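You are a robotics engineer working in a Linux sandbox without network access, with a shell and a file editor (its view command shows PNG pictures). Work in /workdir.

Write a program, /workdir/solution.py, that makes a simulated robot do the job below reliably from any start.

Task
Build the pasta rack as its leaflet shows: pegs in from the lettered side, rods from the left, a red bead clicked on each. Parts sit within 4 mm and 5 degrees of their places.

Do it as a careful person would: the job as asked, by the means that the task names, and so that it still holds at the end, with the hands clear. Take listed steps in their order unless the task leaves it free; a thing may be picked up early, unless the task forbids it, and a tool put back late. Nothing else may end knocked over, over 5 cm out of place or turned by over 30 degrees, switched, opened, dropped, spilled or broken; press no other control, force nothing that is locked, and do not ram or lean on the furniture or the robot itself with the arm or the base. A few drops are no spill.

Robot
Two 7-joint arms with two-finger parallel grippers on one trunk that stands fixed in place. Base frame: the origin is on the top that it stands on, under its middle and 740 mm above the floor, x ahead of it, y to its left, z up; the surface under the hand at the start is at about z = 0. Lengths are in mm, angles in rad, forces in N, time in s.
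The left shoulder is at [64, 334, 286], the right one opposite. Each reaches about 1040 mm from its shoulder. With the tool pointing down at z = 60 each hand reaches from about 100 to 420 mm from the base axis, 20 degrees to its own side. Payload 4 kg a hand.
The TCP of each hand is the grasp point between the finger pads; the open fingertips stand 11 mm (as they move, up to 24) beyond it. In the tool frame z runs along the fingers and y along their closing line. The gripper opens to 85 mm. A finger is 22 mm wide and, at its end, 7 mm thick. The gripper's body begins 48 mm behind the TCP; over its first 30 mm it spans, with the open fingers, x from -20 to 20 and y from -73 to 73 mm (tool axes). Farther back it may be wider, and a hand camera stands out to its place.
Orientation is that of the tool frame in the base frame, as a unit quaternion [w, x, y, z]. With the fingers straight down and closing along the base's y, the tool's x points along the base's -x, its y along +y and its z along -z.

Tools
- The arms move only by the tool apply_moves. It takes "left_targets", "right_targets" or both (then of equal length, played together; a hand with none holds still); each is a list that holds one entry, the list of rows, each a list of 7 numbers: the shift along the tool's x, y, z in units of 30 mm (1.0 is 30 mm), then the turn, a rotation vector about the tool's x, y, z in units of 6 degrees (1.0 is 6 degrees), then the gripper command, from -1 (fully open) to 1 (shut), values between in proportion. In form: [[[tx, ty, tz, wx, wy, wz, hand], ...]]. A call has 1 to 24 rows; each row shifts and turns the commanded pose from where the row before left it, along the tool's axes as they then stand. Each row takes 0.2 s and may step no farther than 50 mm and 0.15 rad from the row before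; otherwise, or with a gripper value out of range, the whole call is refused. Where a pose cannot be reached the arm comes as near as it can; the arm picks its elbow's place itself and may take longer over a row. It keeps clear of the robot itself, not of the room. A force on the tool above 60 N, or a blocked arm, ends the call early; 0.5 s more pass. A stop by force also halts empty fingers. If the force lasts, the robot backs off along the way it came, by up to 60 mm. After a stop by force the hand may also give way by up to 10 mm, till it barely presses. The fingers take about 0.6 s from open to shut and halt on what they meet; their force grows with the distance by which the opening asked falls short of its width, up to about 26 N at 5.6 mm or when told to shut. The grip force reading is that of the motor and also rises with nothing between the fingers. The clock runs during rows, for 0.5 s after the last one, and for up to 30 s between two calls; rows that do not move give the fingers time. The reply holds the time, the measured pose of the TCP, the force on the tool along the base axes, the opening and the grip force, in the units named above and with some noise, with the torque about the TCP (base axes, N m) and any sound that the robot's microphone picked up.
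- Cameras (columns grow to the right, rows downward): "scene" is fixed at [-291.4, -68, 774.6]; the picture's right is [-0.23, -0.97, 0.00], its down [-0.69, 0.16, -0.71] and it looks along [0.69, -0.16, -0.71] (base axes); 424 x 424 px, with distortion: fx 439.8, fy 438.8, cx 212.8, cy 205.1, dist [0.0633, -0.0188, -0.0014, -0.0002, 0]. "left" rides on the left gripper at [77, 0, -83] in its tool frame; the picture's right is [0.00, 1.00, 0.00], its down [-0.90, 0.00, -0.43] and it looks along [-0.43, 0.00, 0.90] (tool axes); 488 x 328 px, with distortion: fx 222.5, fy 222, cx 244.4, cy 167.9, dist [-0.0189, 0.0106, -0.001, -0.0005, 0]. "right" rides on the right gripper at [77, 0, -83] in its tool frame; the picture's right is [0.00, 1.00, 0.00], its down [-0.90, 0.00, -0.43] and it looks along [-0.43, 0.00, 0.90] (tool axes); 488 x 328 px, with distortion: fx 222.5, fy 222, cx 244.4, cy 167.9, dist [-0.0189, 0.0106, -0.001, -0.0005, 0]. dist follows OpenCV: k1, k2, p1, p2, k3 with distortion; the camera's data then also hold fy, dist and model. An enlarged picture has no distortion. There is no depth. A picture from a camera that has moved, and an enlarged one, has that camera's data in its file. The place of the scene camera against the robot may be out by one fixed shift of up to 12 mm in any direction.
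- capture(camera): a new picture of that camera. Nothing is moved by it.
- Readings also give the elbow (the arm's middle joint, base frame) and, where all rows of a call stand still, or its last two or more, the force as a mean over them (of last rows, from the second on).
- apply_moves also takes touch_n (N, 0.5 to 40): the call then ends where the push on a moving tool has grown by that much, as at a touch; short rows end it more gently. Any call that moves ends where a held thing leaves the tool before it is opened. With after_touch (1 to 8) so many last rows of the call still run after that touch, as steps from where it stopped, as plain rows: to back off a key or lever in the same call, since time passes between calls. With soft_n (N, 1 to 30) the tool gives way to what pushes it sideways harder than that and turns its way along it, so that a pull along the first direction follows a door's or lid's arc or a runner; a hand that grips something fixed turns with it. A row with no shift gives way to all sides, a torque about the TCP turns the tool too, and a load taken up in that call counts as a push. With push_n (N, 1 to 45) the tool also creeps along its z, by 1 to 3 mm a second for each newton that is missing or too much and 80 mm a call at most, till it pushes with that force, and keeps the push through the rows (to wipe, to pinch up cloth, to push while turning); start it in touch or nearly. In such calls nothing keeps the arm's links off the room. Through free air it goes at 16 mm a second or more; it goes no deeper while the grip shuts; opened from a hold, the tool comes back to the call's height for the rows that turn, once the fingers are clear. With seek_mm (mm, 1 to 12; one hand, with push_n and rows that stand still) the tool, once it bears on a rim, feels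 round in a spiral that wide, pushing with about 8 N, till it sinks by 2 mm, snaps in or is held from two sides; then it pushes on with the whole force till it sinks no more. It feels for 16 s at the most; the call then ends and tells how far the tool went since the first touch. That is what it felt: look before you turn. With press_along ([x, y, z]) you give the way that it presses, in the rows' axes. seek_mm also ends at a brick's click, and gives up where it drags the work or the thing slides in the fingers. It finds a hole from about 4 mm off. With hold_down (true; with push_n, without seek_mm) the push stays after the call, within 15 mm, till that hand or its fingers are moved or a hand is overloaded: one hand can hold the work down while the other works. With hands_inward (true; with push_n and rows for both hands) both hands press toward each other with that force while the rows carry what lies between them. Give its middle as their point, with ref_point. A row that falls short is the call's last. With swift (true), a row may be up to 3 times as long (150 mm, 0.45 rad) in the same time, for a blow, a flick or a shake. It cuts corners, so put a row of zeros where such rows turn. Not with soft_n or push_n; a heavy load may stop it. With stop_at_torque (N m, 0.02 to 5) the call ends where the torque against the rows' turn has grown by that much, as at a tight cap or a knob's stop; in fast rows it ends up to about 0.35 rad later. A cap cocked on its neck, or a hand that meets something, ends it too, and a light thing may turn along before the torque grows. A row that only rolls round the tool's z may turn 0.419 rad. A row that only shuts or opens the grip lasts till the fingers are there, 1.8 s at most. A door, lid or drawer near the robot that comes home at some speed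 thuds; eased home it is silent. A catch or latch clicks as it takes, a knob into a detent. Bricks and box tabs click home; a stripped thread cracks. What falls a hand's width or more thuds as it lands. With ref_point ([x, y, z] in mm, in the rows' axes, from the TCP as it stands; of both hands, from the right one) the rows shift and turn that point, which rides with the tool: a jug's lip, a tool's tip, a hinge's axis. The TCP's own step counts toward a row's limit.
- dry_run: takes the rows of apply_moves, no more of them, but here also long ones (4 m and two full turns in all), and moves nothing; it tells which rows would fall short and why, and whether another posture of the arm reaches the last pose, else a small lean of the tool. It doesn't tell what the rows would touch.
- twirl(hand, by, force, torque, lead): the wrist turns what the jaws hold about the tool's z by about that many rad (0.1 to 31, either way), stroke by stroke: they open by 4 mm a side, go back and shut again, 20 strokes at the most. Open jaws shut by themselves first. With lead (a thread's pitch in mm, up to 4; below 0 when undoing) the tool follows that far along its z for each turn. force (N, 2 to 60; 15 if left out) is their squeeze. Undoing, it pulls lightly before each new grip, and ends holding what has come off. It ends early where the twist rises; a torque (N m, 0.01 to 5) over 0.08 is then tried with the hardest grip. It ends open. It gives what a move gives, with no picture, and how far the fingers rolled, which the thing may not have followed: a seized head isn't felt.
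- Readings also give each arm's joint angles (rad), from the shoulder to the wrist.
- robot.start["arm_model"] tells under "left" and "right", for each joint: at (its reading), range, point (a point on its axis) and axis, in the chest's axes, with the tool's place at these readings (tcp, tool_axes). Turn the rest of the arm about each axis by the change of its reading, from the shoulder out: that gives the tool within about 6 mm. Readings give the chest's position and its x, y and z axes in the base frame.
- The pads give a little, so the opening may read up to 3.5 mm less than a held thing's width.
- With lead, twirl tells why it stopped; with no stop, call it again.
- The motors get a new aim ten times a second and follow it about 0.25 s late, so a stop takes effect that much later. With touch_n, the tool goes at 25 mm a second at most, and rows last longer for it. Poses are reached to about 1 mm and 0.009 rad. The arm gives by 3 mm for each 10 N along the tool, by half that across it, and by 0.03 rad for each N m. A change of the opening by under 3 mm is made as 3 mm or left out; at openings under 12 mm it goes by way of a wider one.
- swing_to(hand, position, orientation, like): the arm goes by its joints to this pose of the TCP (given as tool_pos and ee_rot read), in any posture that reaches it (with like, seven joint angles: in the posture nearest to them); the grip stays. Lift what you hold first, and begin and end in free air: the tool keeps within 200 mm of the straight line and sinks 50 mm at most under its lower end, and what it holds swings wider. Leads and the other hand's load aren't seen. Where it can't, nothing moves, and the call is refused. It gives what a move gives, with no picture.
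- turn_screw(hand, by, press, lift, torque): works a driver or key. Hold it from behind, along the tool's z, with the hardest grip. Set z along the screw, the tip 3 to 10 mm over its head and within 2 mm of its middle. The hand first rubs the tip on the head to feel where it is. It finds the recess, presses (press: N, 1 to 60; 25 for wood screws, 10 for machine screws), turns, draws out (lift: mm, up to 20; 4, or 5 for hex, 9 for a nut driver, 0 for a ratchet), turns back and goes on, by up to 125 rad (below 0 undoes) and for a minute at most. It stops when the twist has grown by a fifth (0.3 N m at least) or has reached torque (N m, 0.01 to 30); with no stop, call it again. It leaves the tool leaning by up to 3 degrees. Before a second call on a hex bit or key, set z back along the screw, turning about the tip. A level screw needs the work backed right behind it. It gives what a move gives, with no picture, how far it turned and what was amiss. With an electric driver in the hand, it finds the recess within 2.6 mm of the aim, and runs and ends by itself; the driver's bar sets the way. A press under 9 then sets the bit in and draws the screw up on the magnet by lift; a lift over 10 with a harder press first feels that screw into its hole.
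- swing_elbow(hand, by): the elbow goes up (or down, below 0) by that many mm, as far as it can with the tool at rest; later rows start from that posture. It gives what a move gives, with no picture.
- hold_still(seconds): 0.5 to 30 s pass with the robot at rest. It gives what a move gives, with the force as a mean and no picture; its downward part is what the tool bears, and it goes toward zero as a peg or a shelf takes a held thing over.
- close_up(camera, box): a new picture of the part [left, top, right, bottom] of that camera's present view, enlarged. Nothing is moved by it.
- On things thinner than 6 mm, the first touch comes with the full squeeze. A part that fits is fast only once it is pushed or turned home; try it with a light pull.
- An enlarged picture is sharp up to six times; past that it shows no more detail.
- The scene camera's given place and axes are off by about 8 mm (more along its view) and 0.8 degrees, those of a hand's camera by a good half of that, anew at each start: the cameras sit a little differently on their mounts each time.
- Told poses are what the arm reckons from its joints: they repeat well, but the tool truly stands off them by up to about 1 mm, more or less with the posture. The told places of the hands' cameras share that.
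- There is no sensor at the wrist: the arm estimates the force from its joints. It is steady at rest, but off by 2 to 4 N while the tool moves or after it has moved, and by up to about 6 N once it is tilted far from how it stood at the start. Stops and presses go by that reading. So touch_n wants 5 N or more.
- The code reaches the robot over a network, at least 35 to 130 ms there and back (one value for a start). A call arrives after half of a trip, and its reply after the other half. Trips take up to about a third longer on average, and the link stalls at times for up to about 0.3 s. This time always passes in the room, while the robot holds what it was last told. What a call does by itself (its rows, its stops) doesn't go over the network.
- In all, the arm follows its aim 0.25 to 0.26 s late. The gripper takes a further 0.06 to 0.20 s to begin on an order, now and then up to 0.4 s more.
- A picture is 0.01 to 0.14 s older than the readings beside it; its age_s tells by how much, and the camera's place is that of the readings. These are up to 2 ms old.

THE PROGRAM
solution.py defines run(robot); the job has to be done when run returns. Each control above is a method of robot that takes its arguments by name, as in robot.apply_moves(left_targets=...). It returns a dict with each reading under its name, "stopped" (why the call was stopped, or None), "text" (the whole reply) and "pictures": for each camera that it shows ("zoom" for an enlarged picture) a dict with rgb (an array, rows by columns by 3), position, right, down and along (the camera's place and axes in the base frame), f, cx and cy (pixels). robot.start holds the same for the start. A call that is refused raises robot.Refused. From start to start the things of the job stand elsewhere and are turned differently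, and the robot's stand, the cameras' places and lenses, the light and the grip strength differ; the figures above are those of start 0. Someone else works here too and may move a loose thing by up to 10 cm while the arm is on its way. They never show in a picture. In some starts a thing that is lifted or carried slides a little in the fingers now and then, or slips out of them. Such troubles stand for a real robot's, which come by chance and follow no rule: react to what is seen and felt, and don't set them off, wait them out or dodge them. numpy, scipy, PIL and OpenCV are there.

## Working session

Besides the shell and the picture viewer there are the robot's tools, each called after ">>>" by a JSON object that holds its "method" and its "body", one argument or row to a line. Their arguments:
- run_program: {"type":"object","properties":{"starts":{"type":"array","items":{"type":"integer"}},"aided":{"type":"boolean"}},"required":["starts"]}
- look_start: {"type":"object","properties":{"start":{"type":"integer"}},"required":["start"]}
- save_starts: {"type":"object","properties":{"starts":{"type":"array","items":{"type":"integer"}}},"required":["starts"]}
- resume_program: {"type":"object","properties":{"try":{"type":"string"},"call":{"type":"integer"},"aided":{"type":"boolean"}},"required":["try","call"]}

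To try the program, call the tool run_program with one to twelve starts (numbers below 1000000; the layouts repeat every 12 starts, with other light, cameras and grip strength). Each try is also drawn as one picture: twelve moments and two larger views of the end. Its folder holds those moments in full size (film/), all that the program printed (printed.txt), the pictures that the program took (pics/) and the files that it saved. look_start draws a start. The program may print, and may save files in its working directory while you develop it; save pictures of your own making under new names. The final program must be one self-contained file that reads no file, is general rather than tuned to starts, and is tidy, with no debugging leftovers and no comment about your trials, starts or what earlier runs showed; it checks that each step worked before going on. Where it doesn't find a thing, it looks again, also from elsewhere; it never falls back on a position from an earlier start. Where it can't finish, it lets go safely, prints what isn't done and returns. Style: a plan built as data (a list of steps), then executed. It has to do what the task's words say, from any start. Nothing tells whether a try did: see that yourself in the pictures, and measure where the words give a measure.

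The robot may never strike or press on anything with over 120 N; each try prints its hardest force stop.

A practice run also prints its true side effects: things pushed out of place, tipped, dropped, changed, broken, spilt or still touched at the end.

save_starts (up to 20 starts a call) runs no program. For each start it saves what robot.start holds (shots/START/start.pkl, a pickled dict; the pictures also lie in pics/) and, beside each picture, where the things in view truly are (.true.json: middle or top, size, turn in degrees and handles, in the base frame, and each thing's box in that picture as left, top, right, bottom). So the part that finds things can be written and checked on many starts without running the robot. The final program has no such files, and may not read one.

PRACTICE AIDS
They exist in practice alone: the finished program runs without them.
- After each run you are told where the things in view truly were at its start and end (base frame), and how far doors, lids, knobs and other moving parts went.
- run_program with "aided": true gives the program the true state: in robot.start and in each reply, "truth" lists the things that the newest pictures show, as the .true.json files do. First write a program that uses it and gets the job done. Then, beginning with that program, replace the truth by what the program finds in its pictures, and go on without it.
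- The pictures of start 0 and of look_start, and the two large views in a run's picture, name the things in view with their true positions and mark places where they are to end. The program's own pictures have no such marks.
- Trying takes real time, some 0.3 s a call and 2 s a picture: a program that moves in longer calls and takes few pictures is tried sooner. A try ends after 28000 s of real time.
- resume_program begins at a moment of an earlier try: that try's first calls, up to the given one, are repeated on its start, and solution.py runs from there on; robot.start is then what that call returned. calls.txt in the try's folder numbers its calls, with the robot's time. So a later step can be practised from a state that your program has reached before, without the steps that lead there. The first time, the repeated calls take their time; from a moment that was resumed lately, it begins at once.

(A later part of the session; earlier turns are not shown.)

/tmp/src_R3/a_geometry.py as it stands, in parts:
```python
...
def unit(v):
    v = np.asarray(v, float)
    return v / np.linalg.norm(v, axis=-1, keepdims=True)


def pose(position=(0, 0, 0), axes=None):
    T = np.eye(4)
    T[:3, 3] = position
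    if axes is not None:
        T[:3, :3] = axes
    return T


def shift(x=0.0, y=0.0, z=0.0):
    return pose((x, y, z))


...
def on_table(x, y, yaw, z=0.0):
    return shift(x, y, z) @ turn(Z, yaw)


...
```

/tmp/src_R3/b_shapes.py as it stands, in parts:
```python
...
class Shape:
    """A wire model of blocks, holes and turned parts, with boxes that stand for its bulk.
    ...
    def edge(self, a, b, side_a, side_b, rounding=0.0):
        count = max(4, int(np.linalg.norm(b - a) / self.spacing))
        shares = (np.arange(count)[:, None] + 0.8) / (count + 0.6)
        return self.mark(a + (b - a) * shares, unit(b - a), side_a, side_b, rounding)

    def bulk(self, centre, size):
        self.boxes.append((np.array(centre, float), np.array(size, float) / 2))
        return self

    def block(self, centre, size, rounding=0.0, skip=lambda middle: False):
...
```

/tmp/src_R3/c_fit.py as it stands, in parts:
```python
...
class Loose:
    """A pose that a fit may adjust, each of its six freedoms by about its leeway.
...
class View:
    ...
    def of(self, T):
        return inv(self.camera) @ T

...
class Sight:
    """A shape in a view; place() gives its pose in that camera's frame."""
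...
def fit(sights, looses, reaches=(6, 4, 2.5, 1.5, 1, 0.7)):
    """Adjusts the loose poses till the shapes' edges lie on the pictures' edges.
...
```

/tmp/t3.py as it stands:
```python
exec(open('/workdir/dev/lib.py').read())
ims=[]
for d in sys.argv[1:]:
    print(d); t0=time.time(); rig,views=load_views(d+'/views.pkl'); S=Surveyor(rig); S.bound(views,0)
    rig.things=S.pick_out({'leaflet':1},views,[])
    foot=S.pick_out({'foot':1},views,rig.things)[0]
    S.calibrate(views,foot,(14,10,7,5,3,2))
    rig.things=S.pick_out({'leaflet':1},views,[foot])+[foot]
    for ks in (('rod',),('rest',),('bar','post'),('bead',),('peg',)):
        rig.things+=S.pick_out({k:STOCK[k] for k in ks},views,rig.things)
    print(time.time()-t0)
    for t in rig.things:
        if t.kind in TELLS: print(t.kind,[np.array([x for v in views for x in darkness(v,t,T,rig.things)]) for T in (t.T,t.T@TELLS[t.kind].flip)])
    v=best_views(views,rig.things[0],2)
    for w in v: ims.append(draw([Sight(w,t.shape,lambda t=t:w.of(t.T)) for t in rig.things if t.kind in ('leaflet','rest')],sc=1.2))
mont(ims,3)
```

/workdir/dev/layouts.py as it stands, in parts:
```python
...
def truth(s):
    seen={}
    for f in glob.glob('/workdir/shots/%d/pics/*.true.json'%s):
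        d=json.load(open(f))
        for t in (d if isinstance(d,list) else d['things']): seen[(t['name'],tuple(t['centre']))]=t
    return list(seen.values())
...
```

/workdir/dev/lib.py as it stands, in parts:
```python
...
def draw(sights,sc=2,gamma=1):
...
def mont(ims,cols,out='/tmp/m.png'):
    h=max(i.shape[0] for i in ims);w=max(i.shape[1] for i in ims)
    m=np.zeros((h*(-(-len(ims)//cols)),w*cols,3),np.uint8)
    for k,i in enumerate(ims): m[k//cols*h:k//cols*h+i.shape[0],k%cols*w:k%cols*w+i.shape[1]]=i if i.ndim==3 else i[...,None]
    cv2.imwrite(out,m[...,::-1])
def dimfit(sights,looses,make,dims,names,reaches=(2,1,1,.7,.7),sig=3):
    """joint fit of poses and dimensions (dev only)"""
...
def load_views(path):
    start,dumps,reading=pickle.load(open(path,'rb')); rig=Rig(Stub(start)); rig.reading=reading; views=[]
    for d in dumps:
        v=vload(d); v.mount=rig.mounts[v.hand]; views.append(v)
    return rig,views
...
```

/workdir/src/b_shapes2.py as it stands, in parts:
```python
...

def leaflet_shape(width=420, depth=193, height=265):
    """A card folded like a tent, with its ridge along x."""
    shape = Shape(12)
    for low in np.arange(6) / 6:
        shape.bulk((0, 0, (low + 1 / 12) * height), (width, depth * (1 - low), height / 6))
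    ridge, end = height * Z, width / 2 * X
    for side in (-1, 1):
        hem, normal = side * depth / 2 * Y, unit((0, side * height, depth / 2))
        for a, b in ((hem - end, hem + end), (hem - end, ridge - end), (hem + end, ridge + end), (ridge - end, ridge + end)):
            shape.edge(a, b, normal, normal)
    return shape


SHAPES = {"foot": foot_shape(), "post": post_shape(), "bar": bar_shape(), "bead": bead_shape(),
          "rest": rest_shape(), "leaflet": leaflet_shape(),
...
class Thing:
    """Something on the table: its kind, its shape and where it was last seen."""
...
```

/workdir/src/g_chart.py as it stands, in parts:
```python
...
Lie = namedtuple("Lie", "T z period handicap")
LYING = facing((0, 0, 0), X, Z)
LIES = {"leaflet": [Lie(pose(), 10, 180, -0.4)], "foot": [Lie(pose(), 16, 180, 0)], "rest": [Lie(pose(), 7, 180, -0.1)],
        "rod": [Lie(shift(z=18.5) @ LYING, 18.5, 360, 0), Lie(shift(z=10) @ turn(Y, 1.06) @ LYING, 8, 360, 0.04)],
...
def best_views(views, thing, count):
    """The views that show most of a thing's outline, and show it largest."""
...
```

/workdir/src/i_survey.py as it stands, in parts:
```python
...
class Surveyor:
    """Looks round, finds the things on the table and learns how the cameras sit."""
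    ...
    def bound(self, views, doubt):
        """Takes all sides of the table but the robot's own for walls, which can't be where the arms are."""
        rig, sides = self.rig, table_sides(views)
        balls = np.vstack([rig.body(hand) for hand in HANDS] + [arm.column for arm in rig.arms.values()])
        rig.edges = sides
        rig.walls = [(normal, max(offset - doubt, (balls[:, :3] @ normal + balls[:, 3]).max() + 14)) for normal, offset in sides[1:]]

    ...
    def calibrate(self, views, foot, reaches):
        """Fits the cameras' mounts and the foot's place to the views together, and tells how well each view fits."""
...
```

```bash
cd /workdir && cat dev/proto.py dev/layouts.py dev/x8.py dev/x14.py; cat shots/5/pics/*scene.true.json 2>/dev/null | head -60; ls shots/5 shots/5/pics
```

```text
import pickle,time
np.set_printoptions(precision=2, suppress=True, linewidth=170)
def lying(kind,x,y,yaw):
    # truth convention: z axis of the part lies along (sin yaw, -cos yaw)
    d=np.array([np.sin(np.radians(yaw)),-np.cos(np.radians(yaw)),0])
    mid,z={'post':(115,9),'peg':((PEG_SHANK-PEG_HEAD)/2,8),'rod':((ROD_SHAFT-ROD_HEAD)/2,18.5)}[kind]
    return Thing(kind,facing(np.array([x,y,z])-d*mid,d,Z))
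def start10(rig):
    t=[Thing('foot',on_table(283.5,57.5,-93.8)),lying('post',521,-237,92+90*0),lying('post',460,-289,92),Thing('bar',on_table(393,-183,2)),Thing('bar',on_table(334,-255,-6)),
       lying('peg',249,-380,85),lying('peg',324,-465,108)]+[lying('rod',x,392.4,0) for x in (257,303,349,395,441)]+[Thing('bead',on_table(x,y,0)) for x,y in [(257,-128),(88,-181),(146,-208),(142,-350),(133,-302)]]
    for p in t[1:3]:
        m=p.middle; p.T=moved(turn(Z,-90)@moved(p.T,-m),m)
    t.append(Thing('leaflet',on_table(615,80,0),Shape().bulk((0,0,133),(200,470,266))))
    t.append(Thing('rest',on_table(349,401,0),Shape().bulk((0,80,7),(220,14,14)).bulk((0,-80,7),(220,14,14)).bulk((0,0,4),(20,160,8))))
    rig.things=t; rig.walls=[(X,740),(-Y,720)]; rig.edges=[(-X,55),(Y,750)]
    rig.mounts['left'].pivot=twist(np.array([1.64,0.88,15.63,0.17,-0.35,-0.16]))
    rig.mounts['right'].pivot=twist(np.array([3.98,-0.74,-2.97,-0.36,0.15,-0.23]))
    return t
def watch(rig,hand,target,along,dist,downs=None):
    ways=[]
    sp=rig.space(hand,load=rig.load[hand],partner=rig.body(other(hand)))
    for d in downs or [X,-X,Y,-Y]:
        if np.linalg.norm(np.cross(unit(d),unit(along)))<.3: continue
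        w=rig.way(hand,[rig.viewpoint(hand,np.array(target,float),along,dist,np.array(d,float))],sp)
        if w: ways.append(w)
    if not ways: print('no view',target,along); return False
    rig.travel(min(ways,key=lambda w:w.cost)); rig.call('hold_still',seconds=.5); return True
def vdump(v):
    d=dict(v.__dict__); d['mount']=v.mount.T; d.pop('slack'); return d

def packed(r):
    r=dict(r)
    if r.get('pictures'): r['pictures']={k:dict(p,rgb=cv2.imencode('.png',np.asarray(p['rgb']),[cv2.IMWRITE_PNG_COMPRESSION,1])[1].tobytes()) for k,p in r['pictures'].items()}
    return r
def unpacked(r):
    if isinstance(r,dict) and r.get('pictures'): r['pictures']={k:dict(p,rgb=cv2.imdecode(np.frombuffer(p['rgb'],np.uint8),1)) for k,p in r['pictures'].items()}
    return r
class Counted:
    def __init__(s,robot,n=0):
        s.r=robot; s.n=n; s.start=robot.start; s.Refused=robot.Refused; s.f=None
        if False: s.f=open('tape.pkl','wb'); pickle.dump(packed(robot.start),s.f)
    def __getattr__(s,name):
        f=getattr(s.r,name)
        def g(**k):
            s.n+=1
            try: r=f(**k)
            except s.Refused as e:
                if s.f: pickle.dump((name,k,str(e)),s.f); s.f.flush()
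                raise
            if s.f: pickle.dump((name,k,packed(r)),s.f); s.f.flush()
            return r
        return g
class Tape:
    offline=True
    class Refused(Exception): pass
    def __init__(s,run):
        import glob
        s.f=open(glob.glob('/workdir/runs/%s*/tape.pkl'%run)[0],'rb'); s.start=unpacked(pickle.load(s.f))
    def __getattr__(s,name):
        def g(**k):
            n,kk,r=pickle.load(s.f); assert n==name,(n,name)
            if isinstance(r,str): raise s.Refused(r)
            return unpacked(r)
        return g
def say(rig,tag,hand):
    r=rig.reading
    txt=[l for l in r['text'].splitlines() if not l.startswith(('left_','right_','chest','clock','stopped')) and 'joints allow' not in l]
    print('#%d %s t=%.1f pos'%(rig.robot.n,tag,r['clock']),rig.tool(hand)[:3,3],'F',rig.force(hand),'M',r[hand+'_moment'],'open',rig.opening(hand),r[hand+'_grasp_force'],'|',r['stopped'],'|',txt)
def save(rig,tag,**more):
    st=dict(start=rig.robot.start,things=[(t.kind,t.T) for t in rig.things],aim=rig.aim,asked=rig.asked,
            load={h:l and (rig.things.index(l[0]),l[1]) for h,l in rig.load.items()},n=rig.robot.n,more=more,reading={k:v for k,v in rig.reading.items() if k!='pictures'})
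    pickle.dump(st,open('ck_%s.pkl'%tag,'wb')); print('CHECKPOINT',tag,rig.robot.n)
def begin(robot,ck=None):
    robot=Counted(robot)
    if ck:
        st=pickle.load(open(ck,'rb')); robot.start=st['start']; robot.n=st['n']
    rig=Rig(robot); t=start10(rig)
    if ck:
        for a,(k,T) in zip(t,st['things']): a.T=T
        rig.aim,rig.asked,rig.reading=st['aim'],st['asked'],st['reading']
        rig.load={h:l and (t[l[0]],l[1]) for h,l in st['load'].items()}
    return rig,t
def draw(sights,sc=2,gamma=1):
    v=sights[0].view
    im=cv2.resize((255*(v.rgb/255.)**gamma).astype(np.uint8),None,fx=sc,fy=sc,interpolation=cv2.INTER_CUBIC)
    for s in sights:
        p,_,_=s.outline()
        for u in v.pixels(carry(s.place(),p)): cv2.circle(im,tuple(int(a) for a in ((u+.5)*sc-.5)*16),16,(0,255,0),-1,cv2.LINE_AA,4)
    return im

def overlay(rig,sights,tag): cv2.imwrite('ov_%03d_%s.png'%(rig.robot.n,tag),draw(sights)[...,::-1])

import json,glob,numpy as np,cv2
def truth(s):
    seen={}
    for f in glob.glob('/workdir/shots/%d/pics/*.true.json'%s):
        d=json.load(open(f))
        for t in (d if isinstance(d,list) else d['things']): seen[(t['name'],tuple(t['centre']))]=t
    return list(seen.values())
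if __name__=='__main__':
    ims=[]
    for s in range(12):
        im=np.full((330,620,3),255,np.uint8); P=lambda x,y:(int(340-y/3),int(270-x/3))
        for c,r in (((60,334),52),((60,-334),52),((0,0),55)): cv2.circle(im,P(*c),r//3,(0,0,0),1)
        for c in ((64,334),(64,-334)): cv2.circle(im,P(*c),277//3,(200,200,200),1)
        names=[]
        for t in truth(s):
            x,y,z=t['centre'];a=np.radians(t['yaw']);n=t['name'];sz=t['size'];col=(0,120,200)
            if 'post' in n: sz=[230,30]
            elif 'peg' in n or 'rod' in n and 'rest' not in n and sz[2]>200: sz=[sz[0],sz[2]]; col=(0,150,0)
            if 'bead' in n: col=(0,0,255)
            if 'bar' in n: col=(200,0,200)
            if not any(k in n for k in ('post','peg','drying','bead','bar','foot')): col=(120,120,120); names.append((n,t['centre'],t['size'],t['yaw']))
            R=np.array([[np.cos(a),-np.sin(a)],[np.sin(a),np.cos(a)]])
            c=np.array([[1,1],[1,-1],[-1,-1],[-1,1]])*np.array(sz[:2])/2@R.T+(x,y)
            cv2.polylines(im,[np.array([P(*p) for p in c])],True,col,1)
            if 'foot' in n: cv2.circle(im,P(*(R@(0,-45)+(x,y))),3,col,-1)
            if 'peg' in n: cv2.circle(im,P(*(R@(0,-30)+(x,y))),3,col,-1)
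            if 'drying' in n: cv2.circle(im,P(*(R@(0,135)+(x,y))),3,col,-1)
        print(s,names)
        cv2.putText(im,str(s),(5,20),0,.7,(0,0,0),2); cv2.rectangle(im,(0,0),(619,329),(0,0,0),1); ims.append(im)
    cv2.imwrite('/tmp/m.png',np.vstack([np.hstack(ims[k:k+3]) for k in range(0,12,3)]))
def fetch(F,step,thing,hands=HANDS,n=0):
    W=F.worker; rig=W.rig; rack=list(F.rack.values()); foot=rack[0]; P=W.planner
    d=P.direct(step,F.seat(step),thing,rack,hands)
    if not d:
        pick,T,grasp,spot=P.staging(step,F.seat(step),thing,rack,[site(foot.T)],hands); print('staging',pick.hand,grasp.tilt,untwist(spot))
        W.take(thing,pick,T,grasp); W.put(pick.hand,spot,grasp)
        d=P.direct(step,F.seat(step),thing,rack,hands)
    _,pick,T,grasp=d; print('direct',step.name,pick.hand,grasp.tilt,grasp.G[:3,3],grasp.G[:3,2],grasp.G[:3,0])
    try: W.take(thing,pick,T,grasp)
    except Trouble as e:
        print('TROUBLE',e); assert n<2; rig.load[pick.hand]=None; rig.grip(pick.hand,60); rig.slide(pick.hand,moved(rig.aim[pick.hand],40*Z)); return fetch(F,step,thing,hands,n+1)
    return pick.hand,grasp
def letgo(F,step,hand,grasp):
    W=F.worker; rig=W.rig; thing=rig.load[hand][0]
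    print('at seat',untwist(inv(F.seat(step))@rig.look(hand).tool@rig.load[hand][1]))
    W.release(hand,grasp.width+GAPE/2,-45*rig.aim[hand][:3,2]); F.rack[step.name]=thing
    W.measure(rig.look(hand,carry(thing.T,corners(thing.shape))),thing,(1.5,1.5,1.5,1,1,1)); print('in foot',untwist(inv(F.rack['foot'].T@step.seat)@thing.T))
def peek(F,hand):
    rig=F.rig; sp=rig.space(hand,load=rig.load[hand])
    ws=[rig.way(hand,[facing((x,y,z),-Z,d)],sp) for x in (350,450) for y in (-100,0,100) for z in (420,) for d in (X,-X,Y,-Y)]
    rig.travel(min([w for w in ws if w],key=lambda w:w.cost)); rig.busy.add(hand)
    c=(rig.tool(hand)@rig.load[hand][1])[:3,3]; out=[]
    for al in [(0,.5,1),(0,-.5,1),(.5,0,1),(-.5,0,1),(.6,.6,1),(0,1,.8),(0,-1,.8),(.6,-.6,1),(-.6,.6,1),(-.6,-.6,1)]:
        try:
            if watch(rig,other(hand),c,al,170): out.append((rig.tool(hand)@rig.load[hand][1],vdump(rig.look(other(hand),c[None],30))))
        except Trouble as e: print(e)
        if len(out)==2: break
    pickle.dump(out,open('peek_%s.pkl'%rig.load[hand][0].kind,'wb')); rig.busy.clear()
def run(robot):
    rig,t,W,more=begin2(robot,'/workdir/runs/022_start10/ck_done5.pkl'); F=Fitter(W); F.rack={n:t[i] for n,i in more['rack'].items()}; S=leaflet_steps()
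    t[0].T=on_table(*t[0].T[:2,3],heading(t[0].T[:3,0]))
    for n in (2,3):
        st=S[6+2*n]; th=t[7+n]; hand,g=fetch(F,st,th)
        way=F.approach(st,hand,g); rig.busy={hand}
        F.thread(st,hand,way.trail); rig.busy=set()
        W.release(hand,g.width+GAPE,55*Z); F.rack[st.name]=th
        st=S[7+2*n]; way,g=F.regrip(st); hand=way.hand; print('feed',hand,g.tilt); rig.busy={hand}
        F.thread(st,hand,way.trail); rig.busy=set()
        print('at seat',untwist(inv(F.seat(st))@rig.sighted(hand)@rig.load[hand][1]))
        W.release(hand,g.width+GAPE,55*Z)
        save(rig,'rod%d'%n,W,rack={n:t.index(x) for n,x in F.rack.items()})
    for k,th in ((18,t[14]),(19,t[13])):
        st=S[k]; hand,g=fetch(F,st,th)
        way=F.approach(st,hand,g); rig.busy={hand}
        F.click(st,hand,way.trail); rig.busy=set()
        W.release(hand,g.width+GAPE/2,-45*rig.aim[hand][:3,2]); F.rack[st.name]=th
        rig.look(hand)
        save(rig,'bead%d'%k,W,rack={n:t.index(x) for n,x in F.rack.items()})
{"time_s": 0.0, "things": [{"name": "rack foot", "centre": [284.0, 451.0, 27.0], "size": [300.0, 130.0, 54.0], "yaw": 3.0, "tilt": 0, "foot_top_z": [0.0, 54.0], "box": [145, 189, 266, 260]}, {"name": "rack post", "centre": [604.0, 25.0, 9.0], "size": [18.0, 30.0, 230.0], "yaw": 52.0, "tilt": 90, "foot_top_z": [0.0, 18.0], "box": [180, 105, 216, 121]}, {"name": "cross bar", "centre": [331.0, 246.0, 22.0], "size": [28.0, 210.0, 43.0], "yaw": 20.0, "tilt": 0, "foot_top_z": [0.0, 43.0], "box": [215, 144, 233, 200]}, {"name": "locking peg", "centre": [260.0, -4.0, 8.0], "size": [16.0, 16.0, 78.0], "yaw": -124.0, "tilt": 90, "foot_top_z": [-1.0, 17.0], "box": [270, 133, 285, 147]}, {"name": "rack post", "centre": [398.0, 4.0, 9.0], "size": [18.0, 30.0, 230.0], "yaw": 79.0, "tilt":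 90, "foot_top_z": [0.0, 18.0], "box": [215, 112, 261, 147]}, {"name": "cross bar", "centre": [453.0, -228.0, 22.0], "size": [28.0, 210.0, 43.0], "yaw": 86.0, "tilt": 0, "foot_top_z": [0.0, 43.0], "box": [228, 79, 279, 107]}, {"name": "locking peg", "centre": [245.0, -162.0, 8.0], "size": [16.0, 16.0, 78.0], "yaw": -111.0, "tilt": 90, "foot_top_z": [-1.0, 17.0], "box": [289, 113, 301, 122]}, {"name": "drying rod", "centre": [199.0, 764.0, 19.0], "size": [20.0, 20.0, 289.0], "yaw": -22.0, "tilt": 90, "foot_top_z": [7.0, 31.0], "box": [103, 290, 221, 380]}, {"name": "drying rod", "centre": [242.0, 747.0, 19.0], "size": [20.0, 20.0, 289.0], "yaw": -22.0, "tilt": 90, "foot_top_z": [7.0, 31.0], "box": [92, 277, 208, 362]}, {"name": "drying rod", "centre": [285.0, 730.0, 19.0], "size": [20.0, 20.0, 289.0], "yaw": -22.0, "tilt": 90, "foot_top_z": [7.0, 31.0], "box": [81, 265, 196, 344]}, {"name": "drying rod", "centre": [328.0, 713.0, 19.0], "size": [20.0, 20.0, 289.0], "yaw": -22.0, "tilt": 90, "foot_top_z": [7.0, 31.0], "box": [71, 253, 184, 328]}, {"name": "drying rod", "centre": [371.0, 697.0, 19.0], "size": [20.0, 20.0, 289.0], "yaw": -22.0, "tilt": 90, "foot_top_z": [7.0, 31.0], "box": [62, 242, 173, 313]}, {"name": "end bead", "centre": [249.0, 234.0, 11.0], "size": [22.0, 22.0, 21.0], "yaw": 134.0, "tilt": 0, "foot_top_z": [0.0, 21.0], "box": [246, 175, 254, 185]}, {"name": "end bead", "centre": [244.0, 116.0, 11.0], "size": [22.0, 22.0, 21.0], "yaw": -106.0, "tilt": 0, "foot_top_z": [0.0, 21.0], "box": [264, 155, 271, 164]}, {"name": "end bead", "centre": [198.0, 87.0, 11.0], "size": [22.0, 22.0, 21.0], "yaw": -75.0, "tilt": 0, "foot_top_z": [0.0, 21.0], "box": [280, 154, 288, 163]}, {"name": "leaflet", "centre": [577.0, 377.0, 133.0], "size": [420.0, 193.0, 265.0], "yaw":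 -94.0, "tilt": 0, "foot_top_z": [0.0, 265.0], "box": [38, 66, 197, 231]}]}shots/5:
pics
start.pkl

shots/5/pics:
000_left.json
000_left.png
000_left.true.json
000_right.json
000_right.png
000_right.true.json
000_scene.json
000_scene.png
000_scene.true.json
```

View /workdir/start0/pics/000_scene.png

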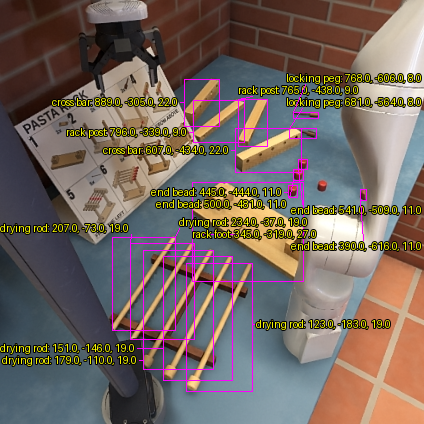

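```bash
cd /workdir && cat > /tmp/lf.py <<'E'
exec(open('/workdir/dev/lib.py').read())
sys.path.insert(0,'/workdir/dev'); from layouts import truth
ims=[]
for s in (5,3,11,0):
    rig,views=load_views('runs/032_start%d/views.pkl'%s)
    L=[t for k in (s,s+12) for t in truth(k) if t['name']=='leaflet']
    print(s,L[:1])
    if not L: continue
    T=on_table(*L[0]['centre'][:2],L[0]['yaw'])
    th=Thing('leaflet',T)
    box=Shape(8).block((0,0,132.5),(420,193,265))
    for v in best_views(views,th,3):
        ims.append(draw([Sight(v,box,lambda v=v:v.of(T))],sc=1.3))
mont(ims,3)
E
python3 /tmp/lf.py
```

```text
5 [{'name': 'leaflet', 'centre': [577.0, 377.0, 133.0], 'size': [420.0, 193.0, 265.0], 'yaw': -94.0, 'tilt': 0, 'foot_top_z': [0.0, 265.0], 'box': [33, 152, 330, 335]}]
3 []
11 []
0 []
```

View /tmp/m.png

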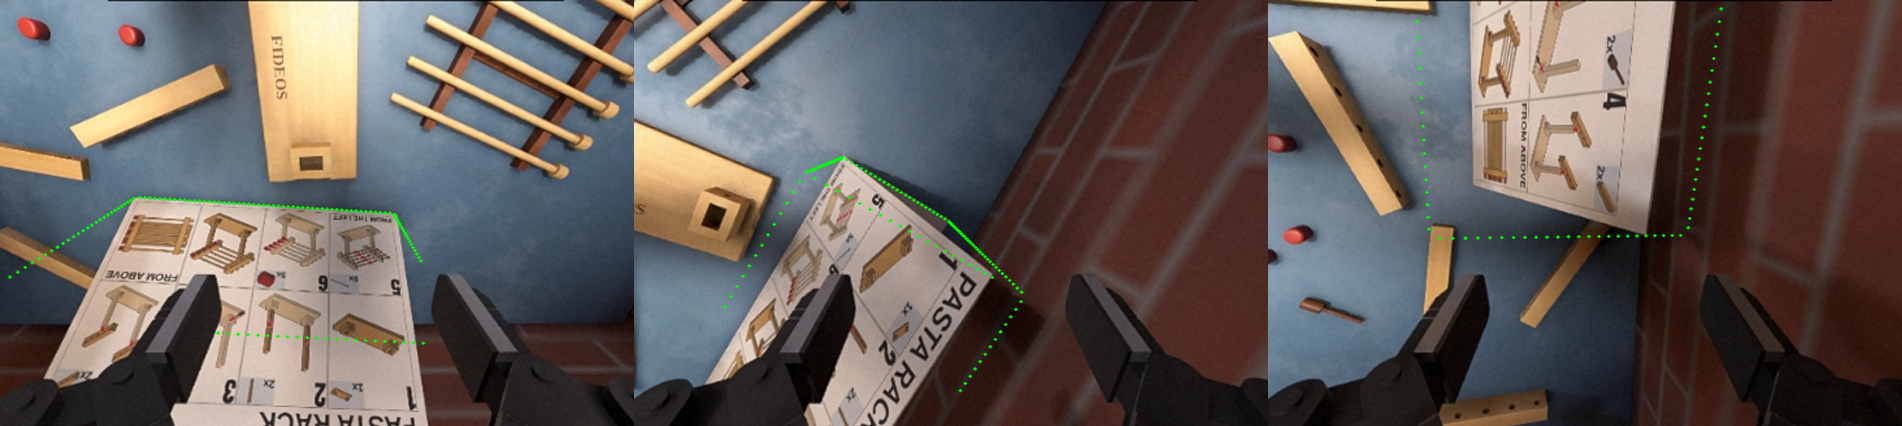

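```bash
cd /workdir && cat > /tmp/lf.py <<'E'
exec(open('/workdir/dev/lib.py').read())
def make(d):
    width,run,height,back=d
    shape=Shape(8); ridge,end=np.array([0,run,height]),width/2*X
    for hem,normal in ((0*Y,unit((0,-height,run))),(back*Y,unit((0,height,back-run)))):
        for a, b in ((hem - end, hem + end), (hem - end, ridge - end), (hem + end, ridge + end), (ridge - end, ridge + end)):
            shape.edge(a, b, normal, normal)
    return {'l':shape}
rig,views=load_views('runs/032_start5/views.pkl'); S=Surveyor(rig); S.bound(views,0)
foot=Thing('foot',on_table(284,451,3)); S.calibrate(views,foot,(14,10,7,5,3,2))
T=on_table(577,377,-94)@shift(0,-96.5,0)
ims=[]
for run in (135,150,165):
    d=[420,run,265,193]; sh=make(d)['l']; lo=Loose(T,(2,2,0,0,0,.5))
    ss=[Sight(v,sh,lambda v=v:v.of(lo.T)) for v in best_views(views,Thing('leaflet',on_table(577,377,-94)),6)]
    print(run,fit(ss,[lo],(4,3,2)),lo.d)
for s in ss: s.key='l'
d=dimfit(ss,[lo],make,[420,150,265,193],'w run h back'.split(),(12,8,6,4,3,2),10)
print(lo.d)
mont([draw([s],sc=1.3) for s in ss],3)
E
python3 /tmp/lf.py
```

```text
calibrated [284.35 451.39  -0.09  -0.    -0.     2.53] sup 0.92 0.52 [('r', 236, 0.99), ('l', 307, 0.97), ('l', 297, 1.0), ('l', 390, 0.79), ('l', 360, 0.96), ('l', 76, 0.96), ('l', 362, 0.94)]
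    left [-4.44 -0.04  3.22 -0.15  0.3  -0.05] [1.06 1.26 0.53 0.16 0.1  0.06]
    right [ -3.63   1.21 -12.52  -0.39  -0.26  -0.41] [3.88 3.8  5.36 0.32 0.43 0.31]
135 Fit(support=np.float64(0.6772987084629327), weakest=np.float64(0.4347856784242401), count=389) [-1.13  2.97  0.    0.    0.    0.19]
150 Fit(support=np.float64(0.7236477342197598), weakest=np.float64(0.6038486303372659), count=391) [ 0.77  2.42  0.    0.    0.   -0.06]
165 Fit(support=np.float64(0.6806046762237956), weakest=np.float64(0.5114010309222455), count=392) [ 0.86  1.09  0.    0.    0.   -0.69]
support Fit(support=np.float64(0.8477766884098857), weakest=np.float64(0.7935445653096833), count=388)
  w 421.82 +- 0.64
  run 147.31 +- 1.22
  h 267.53 +- 1.89
  back 193.00 +- 10.00
[0.29 2.8  0.   0.   0.   0.25]
```

View /tmp/m.png

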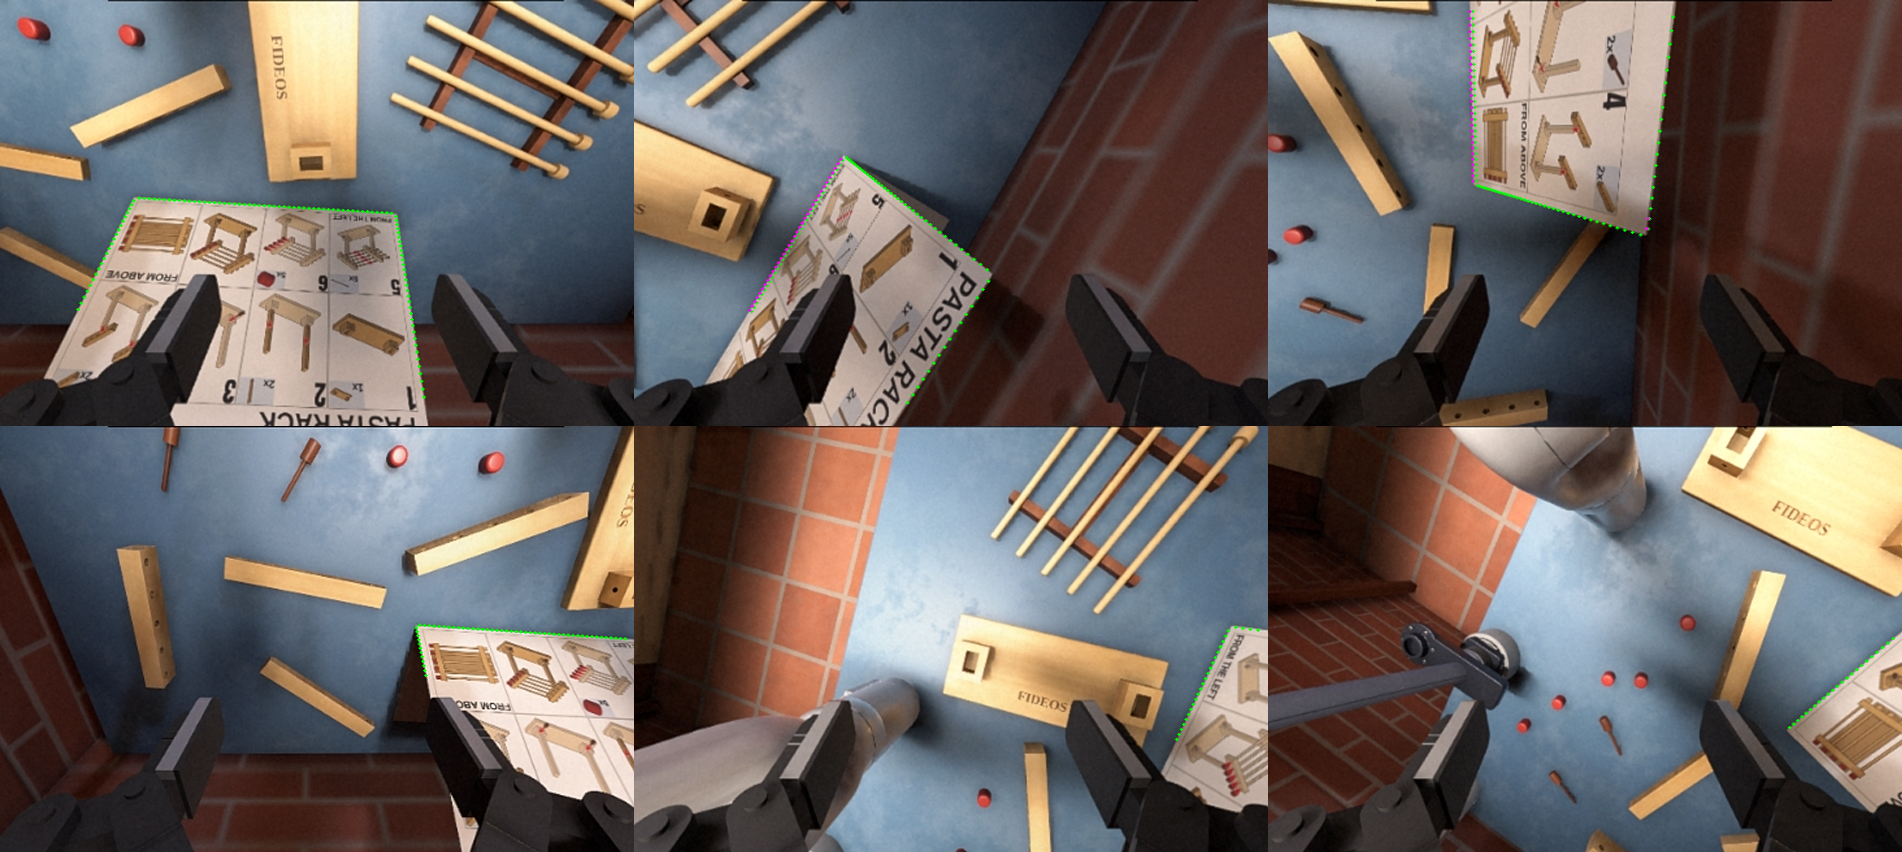

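```bash
cd /workdir && python3 - <<'E'
import re
p='src/b_shapes2.py'; s=open(p).read()
a=s.index('def leaflet_shape'); b=s.index('SHAPES = {')
s=s[:a]+'''def leaflet_shape(width=420, depth=193, height=265, lean=150):
    """A folded card whose printed face looks toward -y and leans back."""
    shape, end = Shape(12), width / 2 * X
    hems, ridge = np.outer((-depth / 2, depth / 2), Y), np.array([0, lean - depth / 2, height])
    for low in np.arange(8) / 8:
        front, back = (hems + low * (ridge - hems))[:, 1]
        shape.bulk((0, (front + back) / 2, (low + 1 / 16) * height), (width, back - front, height / 8))
    for hem, side in zip(hems, (1, -1)):
        normal = side * unit(np.cross(X, ridge - hem))
        for a, b in ((hem - end, hem + end), (hem - end, ridge - end), (hem + end, ridge + end), (ridge - end, ridge + end)):
            shape.edge(a, b, normal, normal)
    return shape


'''+s[b:]
open(p,'w').write(s)
p='src/g_chart.py'; s=open(p).read()
s=s.replace('"leaflet": [Lie(pose(), 10, 180, -0.4)]','"leaflet": [Lie(pose(), 10, 360, -0.4)]')
open(p,'w').write(s)
E
python3 /tmp/t3.py runs/032_start{3,5} 2>&1 | cut -c1-150
```

```text
runs/032_start3
  + leaflet mid [617.4 200.3 132.5] yaw -85.5 mark 1.27 score 0.21 sup 0.68 0.65
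  + foot mid [286.6 204.9  27. ] yaw 17.5 mark 1.23 score 0.77 sup 0.48 0.44
calibrated [285.9  206.13  -0.03  -0.     0.03  18.89] sup 0.83 0.56 [('r', 134, 0.56), ('l', 220, 0.95), ('l', 506, 0.92), ('r', 698, 0.92), ('l', 30
    left [ 0.1  -2.41  8.31  0.41  0.23 -0.01] [1.1  1.18 0.72 0.15 0.15 0.08]
    right [-0.08 -3.77  7.95 -0.21 -0.12  0.43] [1.67 2.09 1.   0.21 0.16 0.11]
  + leaflet mid [617.3 202.4 132.5] yaw -85.4 mark 1.38 score 0.25 sup 0.75 0.72
  + rod mid [229.6 479.3  18.5] yaw -87.6 mark 1.50 score 0.66 sup 0.89 0.81
  + rod mid [413.4 487.3  18.5] yaw -87.6 mark 1.48 score 0.70 sup 0.83 0.73
  + rod mid [367.2 485.3  18.5] yaw -87.5 mark 1.48 score 0.69 sup 0.86 0.72
  + rod mid [275.6 481.1  18.5] yaw -87.4 mark 1.47 score 0.70 sup 0.81 0.74
  + rod mid [321.6 483.3  18.5] yaw -87.4 mark 1.36 score 0.58 sup 0.83 0.74
  + rest mid [322.7 484.1   7. ] yaw 92.8 mark 1.37 score 0.63 sup 0.71 0.57
  + post mid [ 543.  -146.6    9. ] yaw 107.7 mark 1.50 score 0.73 sup 0.82 0.72
  + post mid [ 449.2 -238.7    9. ] yaw 87.5 mark 1.47 score 0.82 sup 0.68 0.61
  + bar mid [ 385.9 -182.3   21.5] yaw 3.7 mark 1.35 score 0.65 sup 0.74 0.65
  + bar mid [ 323.3 -127.6   21.5] yaw -0.6 mark 1.33 score 0.68 sup 0.70 0.61
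  + bead mid [223.  -37.7  10.5] yaw 0.0 mark 1.75 score 0.87 sup 0.89 0.89
  + bead mid [ 201.  -260.8   10.5] yaw 0.0 mark 1.67 score 0.85 sup 0.85 0.80
  + bead mid [ 277.1 -104.1   10.5] yaw 0.0 mark 1.65 score 0.85 sup 0.81 0.79
  + bead mid [ 197.  -119.5   10.5] yaw 0.0 mark 1.61 score 0.82 sup 0.83 0.76
  + bead mid [ 106.8 -162.8   10.5] yaw 0.0 mark 1.52 score 0.71 sup 0.83 0.78
  - bead mid [ 246.4 -323.5   10.5] yaw 0.0 mark 0.93 score 0.44 sup 0.58 0.42
  - bead mid [ 245.8 -324.2   11. ] yaw -10.1 mark 0.85 score 0.46 sup 0.51 0.43
  - bead mid [ 245.1 -323.8   11. ] yaw 175.2 mark 0.84 score 0.46 sup 0.50 0.41
  - bead mid [ 282.1 -271.9   10.5] yaw 0.0 mark 0.81 score 0.35 sup 0.54 0.39
  + peg mid [ 307.6 -266.7    8. ] yaw 13.3 mark 1.30 score 0.40 sup 0.81 0.78
  + peg mid [ 269.3 -338.1    8. ] yaw -35.7 mark 1.15 score 0.38 sup 0.72 0.61
39.76719617843628
foot [array([], dtype=float64), array([], dtype=float64)]
post [array([], dtype=float64), array([], dtype=float64)]
post [array([], dtype=float64), array([], dtype=float64)]
bar [array([0.52]), array([0.11])]
bar [array([], dtype=float64), array([], dtype=float64)]
bead [array([], dtype=float64), array([0.29, 0.12])]
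bead [array([], dtype=float64), array([0.18, 0.24, 0.26])]
bead [array([], dtype=float64), array([0.22, 0.12, 0.08, 0.18])]
bead [array([], dtype=float64), array([0.35, 0.13, 0.07, 0.22])]
bead [array([], dtype=float64), array([0.33, 0.13, 0.25])]
runs/032_start5
  + leaflet mid [577.6 378.4 132.5] yaw -93.9 mark 1.47 score 0.47 sup 0.70 0.50
  + foot mid [286.7 454.5  27. ] yaw 2.3 mark 1.27 score 0.67 sup 0.66 0.54
calibrated [284.05 451.25  -0.1   -0.01   0.01   2.49] sup 0.92 0.61 [('r', 236, 0.99), ('l', 307, 0.97), ('l', 297, 1.0), ('l', 390, 0.79), ('l', 360
    left [-4.35  0.23  3.18 -0.09  0.25 -0.03] [1.06 1.32 0.53 0.18 0.11 0.07]
    right [ -3.68   1.08 -12.6   -0.36  -0.27  -0.4 ] [3.88 3.8  5.35 0.32 0.43 0.31]
  + leaflet mid [578.8 376.3 132.5] yaw -93.9 mark 1.63 score 0.48 sup 0.76 0.74
  + rod mid [370.2 696.7  18.5] yaw -111.6 mark 1.58 score 0.75 sup 0.89 0.77
  + rod mid [327.3 713.6  18.5] yaw -111.6 mark 1.50 score 0.68 sup 0.89 0.75
  + rod mid [284.5 730.9  18.5] yaw -111.6 mark 1.40 score 0.59 sup 0.88 0.73
  + rod mid [198.8 764.1  18.5] yaw -111.5 mark 1.34 score 0.52 sup 0.86 0.78
  + rod mid [241.7 747.7  18.5] yaw -111.5 mark 1.33 score 0.53 sup 0.86 0.74
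  + rest mid [287.2 733.    7. ] yaw 68.6 mark 1.45 score 0.63 sup 0.73 0.70
  + post mid [397.5   0.6   9. ] yaw 78.2 mark 1.36 score 0.80 sup 0.64 0.48
  + bar mid [330.7 246.4  21.5] yaw 20.1 mark 1.13 score 0.36 sup 0.78 0.76
  - post mid [603.3  25.8   9. ] yaw 52.2 mark 1.10 score 0.64 sup 0.54 0.38
  - post mid [ 463.1 -235.3    9. ] yaw 175.8 mark 1.07 score 0.59 sup 0.49 0.48
  - bar mid [ 453.  -234.2   21.5] yaw 85.8 mark 1.06 score 0.56 sup 0.50 0.51
  - bar mid [ 450.7 -234.5   14. ] yaw 85.4 mark 0.87 score 0.59 sup 0.41 0.34
  - bar mid [589.6  26.4  21.5] yaw 141.9 mark 0.86 score 0.56 sup 0.32 0.29
  + bead mid [249.  233.4  10.5] yaw 0.0 mark 1.70 score 0.88 sup 0.84 0.80
  + bead mid [197.3  86.8  10.5] yaw 0.0 mark 1.67 score 0.72 sup 0.96 0.94
  + bead mid [243.4 116.   10.5] yaw 0.0 mark 1.47 score 0.68 sup 0.83 0.76
  + bead mid [113.7 -90.3  10.5] yaw 0.0 mark 1.46 score 0.74 sup 0.75 0.69
  + bead mid [146.9  -5.3  10.5] yaw 0.0 mark 1.36 score 0.56 sup 0.83 0.76
  - bead mid [ 547.3 -241.4   11. ] yaw -5.3 mark 0.97 score 0.49 sup 0.57 0.55
  - bead mid [ 546.3 -241.5   11. ] yaw 174.2 mark 0.96 score 0.49 sup 0.55 0.54
  - bead mid [ 548.4 -237.5   10.5] yaw -0.0 mark 0.95 score 0.44 sup 0.51 0.51
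  - bead mid [668.3 108.1  10.5] yaw 0.0 mark 0.94 score 0.51 sup 0.45 0.40
  - bead mid [ 358.9 -231.7   10.5] yaw -0.0 mark 0.94 score 0.48 sup 0.48 0.44
  - bead mid [663.2 100.8  11. ] yaw -127.4 mark 0.89 score 0.53 sup 0.46 0.42
  - bead mid [668.  107.4  11. ] yaw 56.1 mark 0.88 score 0.53 sup 0.48 0.39
  - bead mid [ 361.6 -227.4   11. ] yaw 8.9 mark 0.86 score 0.51 sup 0.46 0.41
  - peg mid [649.4  93.2   8. ] yaw -144.8 mark 0.93 score 0.44 sup 0.41 0.37
  - peg mid [645.8  90.9   8. ] yaw 45.5 mark 0.93 score 0.44 sup 0.42 0.35
  - peg mid [ 518.7 -253.8    8. ] yaw 2.6 mark 0.89 score 0.34 sup 0.48 0.42
  - peg mid [ 389. -222.    8.] yaw 175.7 mark 0.88 score 0.38 sup 0.41 0.38
  - peg mid [ 520.9 -232.9    8. ] yaw 166.0 mark 0.86 score 0.39 sup 0.38 0.36
  - peg mid [ 518.  -252.6    8. ] yaw -174.8 mark 0.86 score 0.34 sup 0.42 0.42
  - peg mid [ 392.  -220.6    8. ] yaw 1.9 mark 0.83 score 0.38 sup 0.40 0.30
  - peg mid [ 520.  -232.7    8. ] yaw -5.2 mark 0.81 score 0.39 sup 0.35 0.30
  - peg mid [661.6  82.6   8. ] yaw -114.0 mark 0.80 score 0.31 sup 0.38 0.40
40.566932678222656
foot [array([], dtype=float64), array([], dtype=float64)]
post [array([], dtype=float64), array([], dtype=float64)]
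bar [array([], dtype=float64), array([], dtype=float64)]
bead [array([], dtype=float64), array([0.23, 0.13, 0.08, 0.25, 0.06])]
bead [array([], dtype=float64), array([0.27, 0.12, 0.14])]
bead [array([], dtype=float64), array([0.45, 0.06, 0.2 , 0.14, 0.16])]
bead [array([], dtype=float64), array([0.34, 0.25])]
bead [array([], dtype=float64), array([0.36, 0.08, 0.22])]
```

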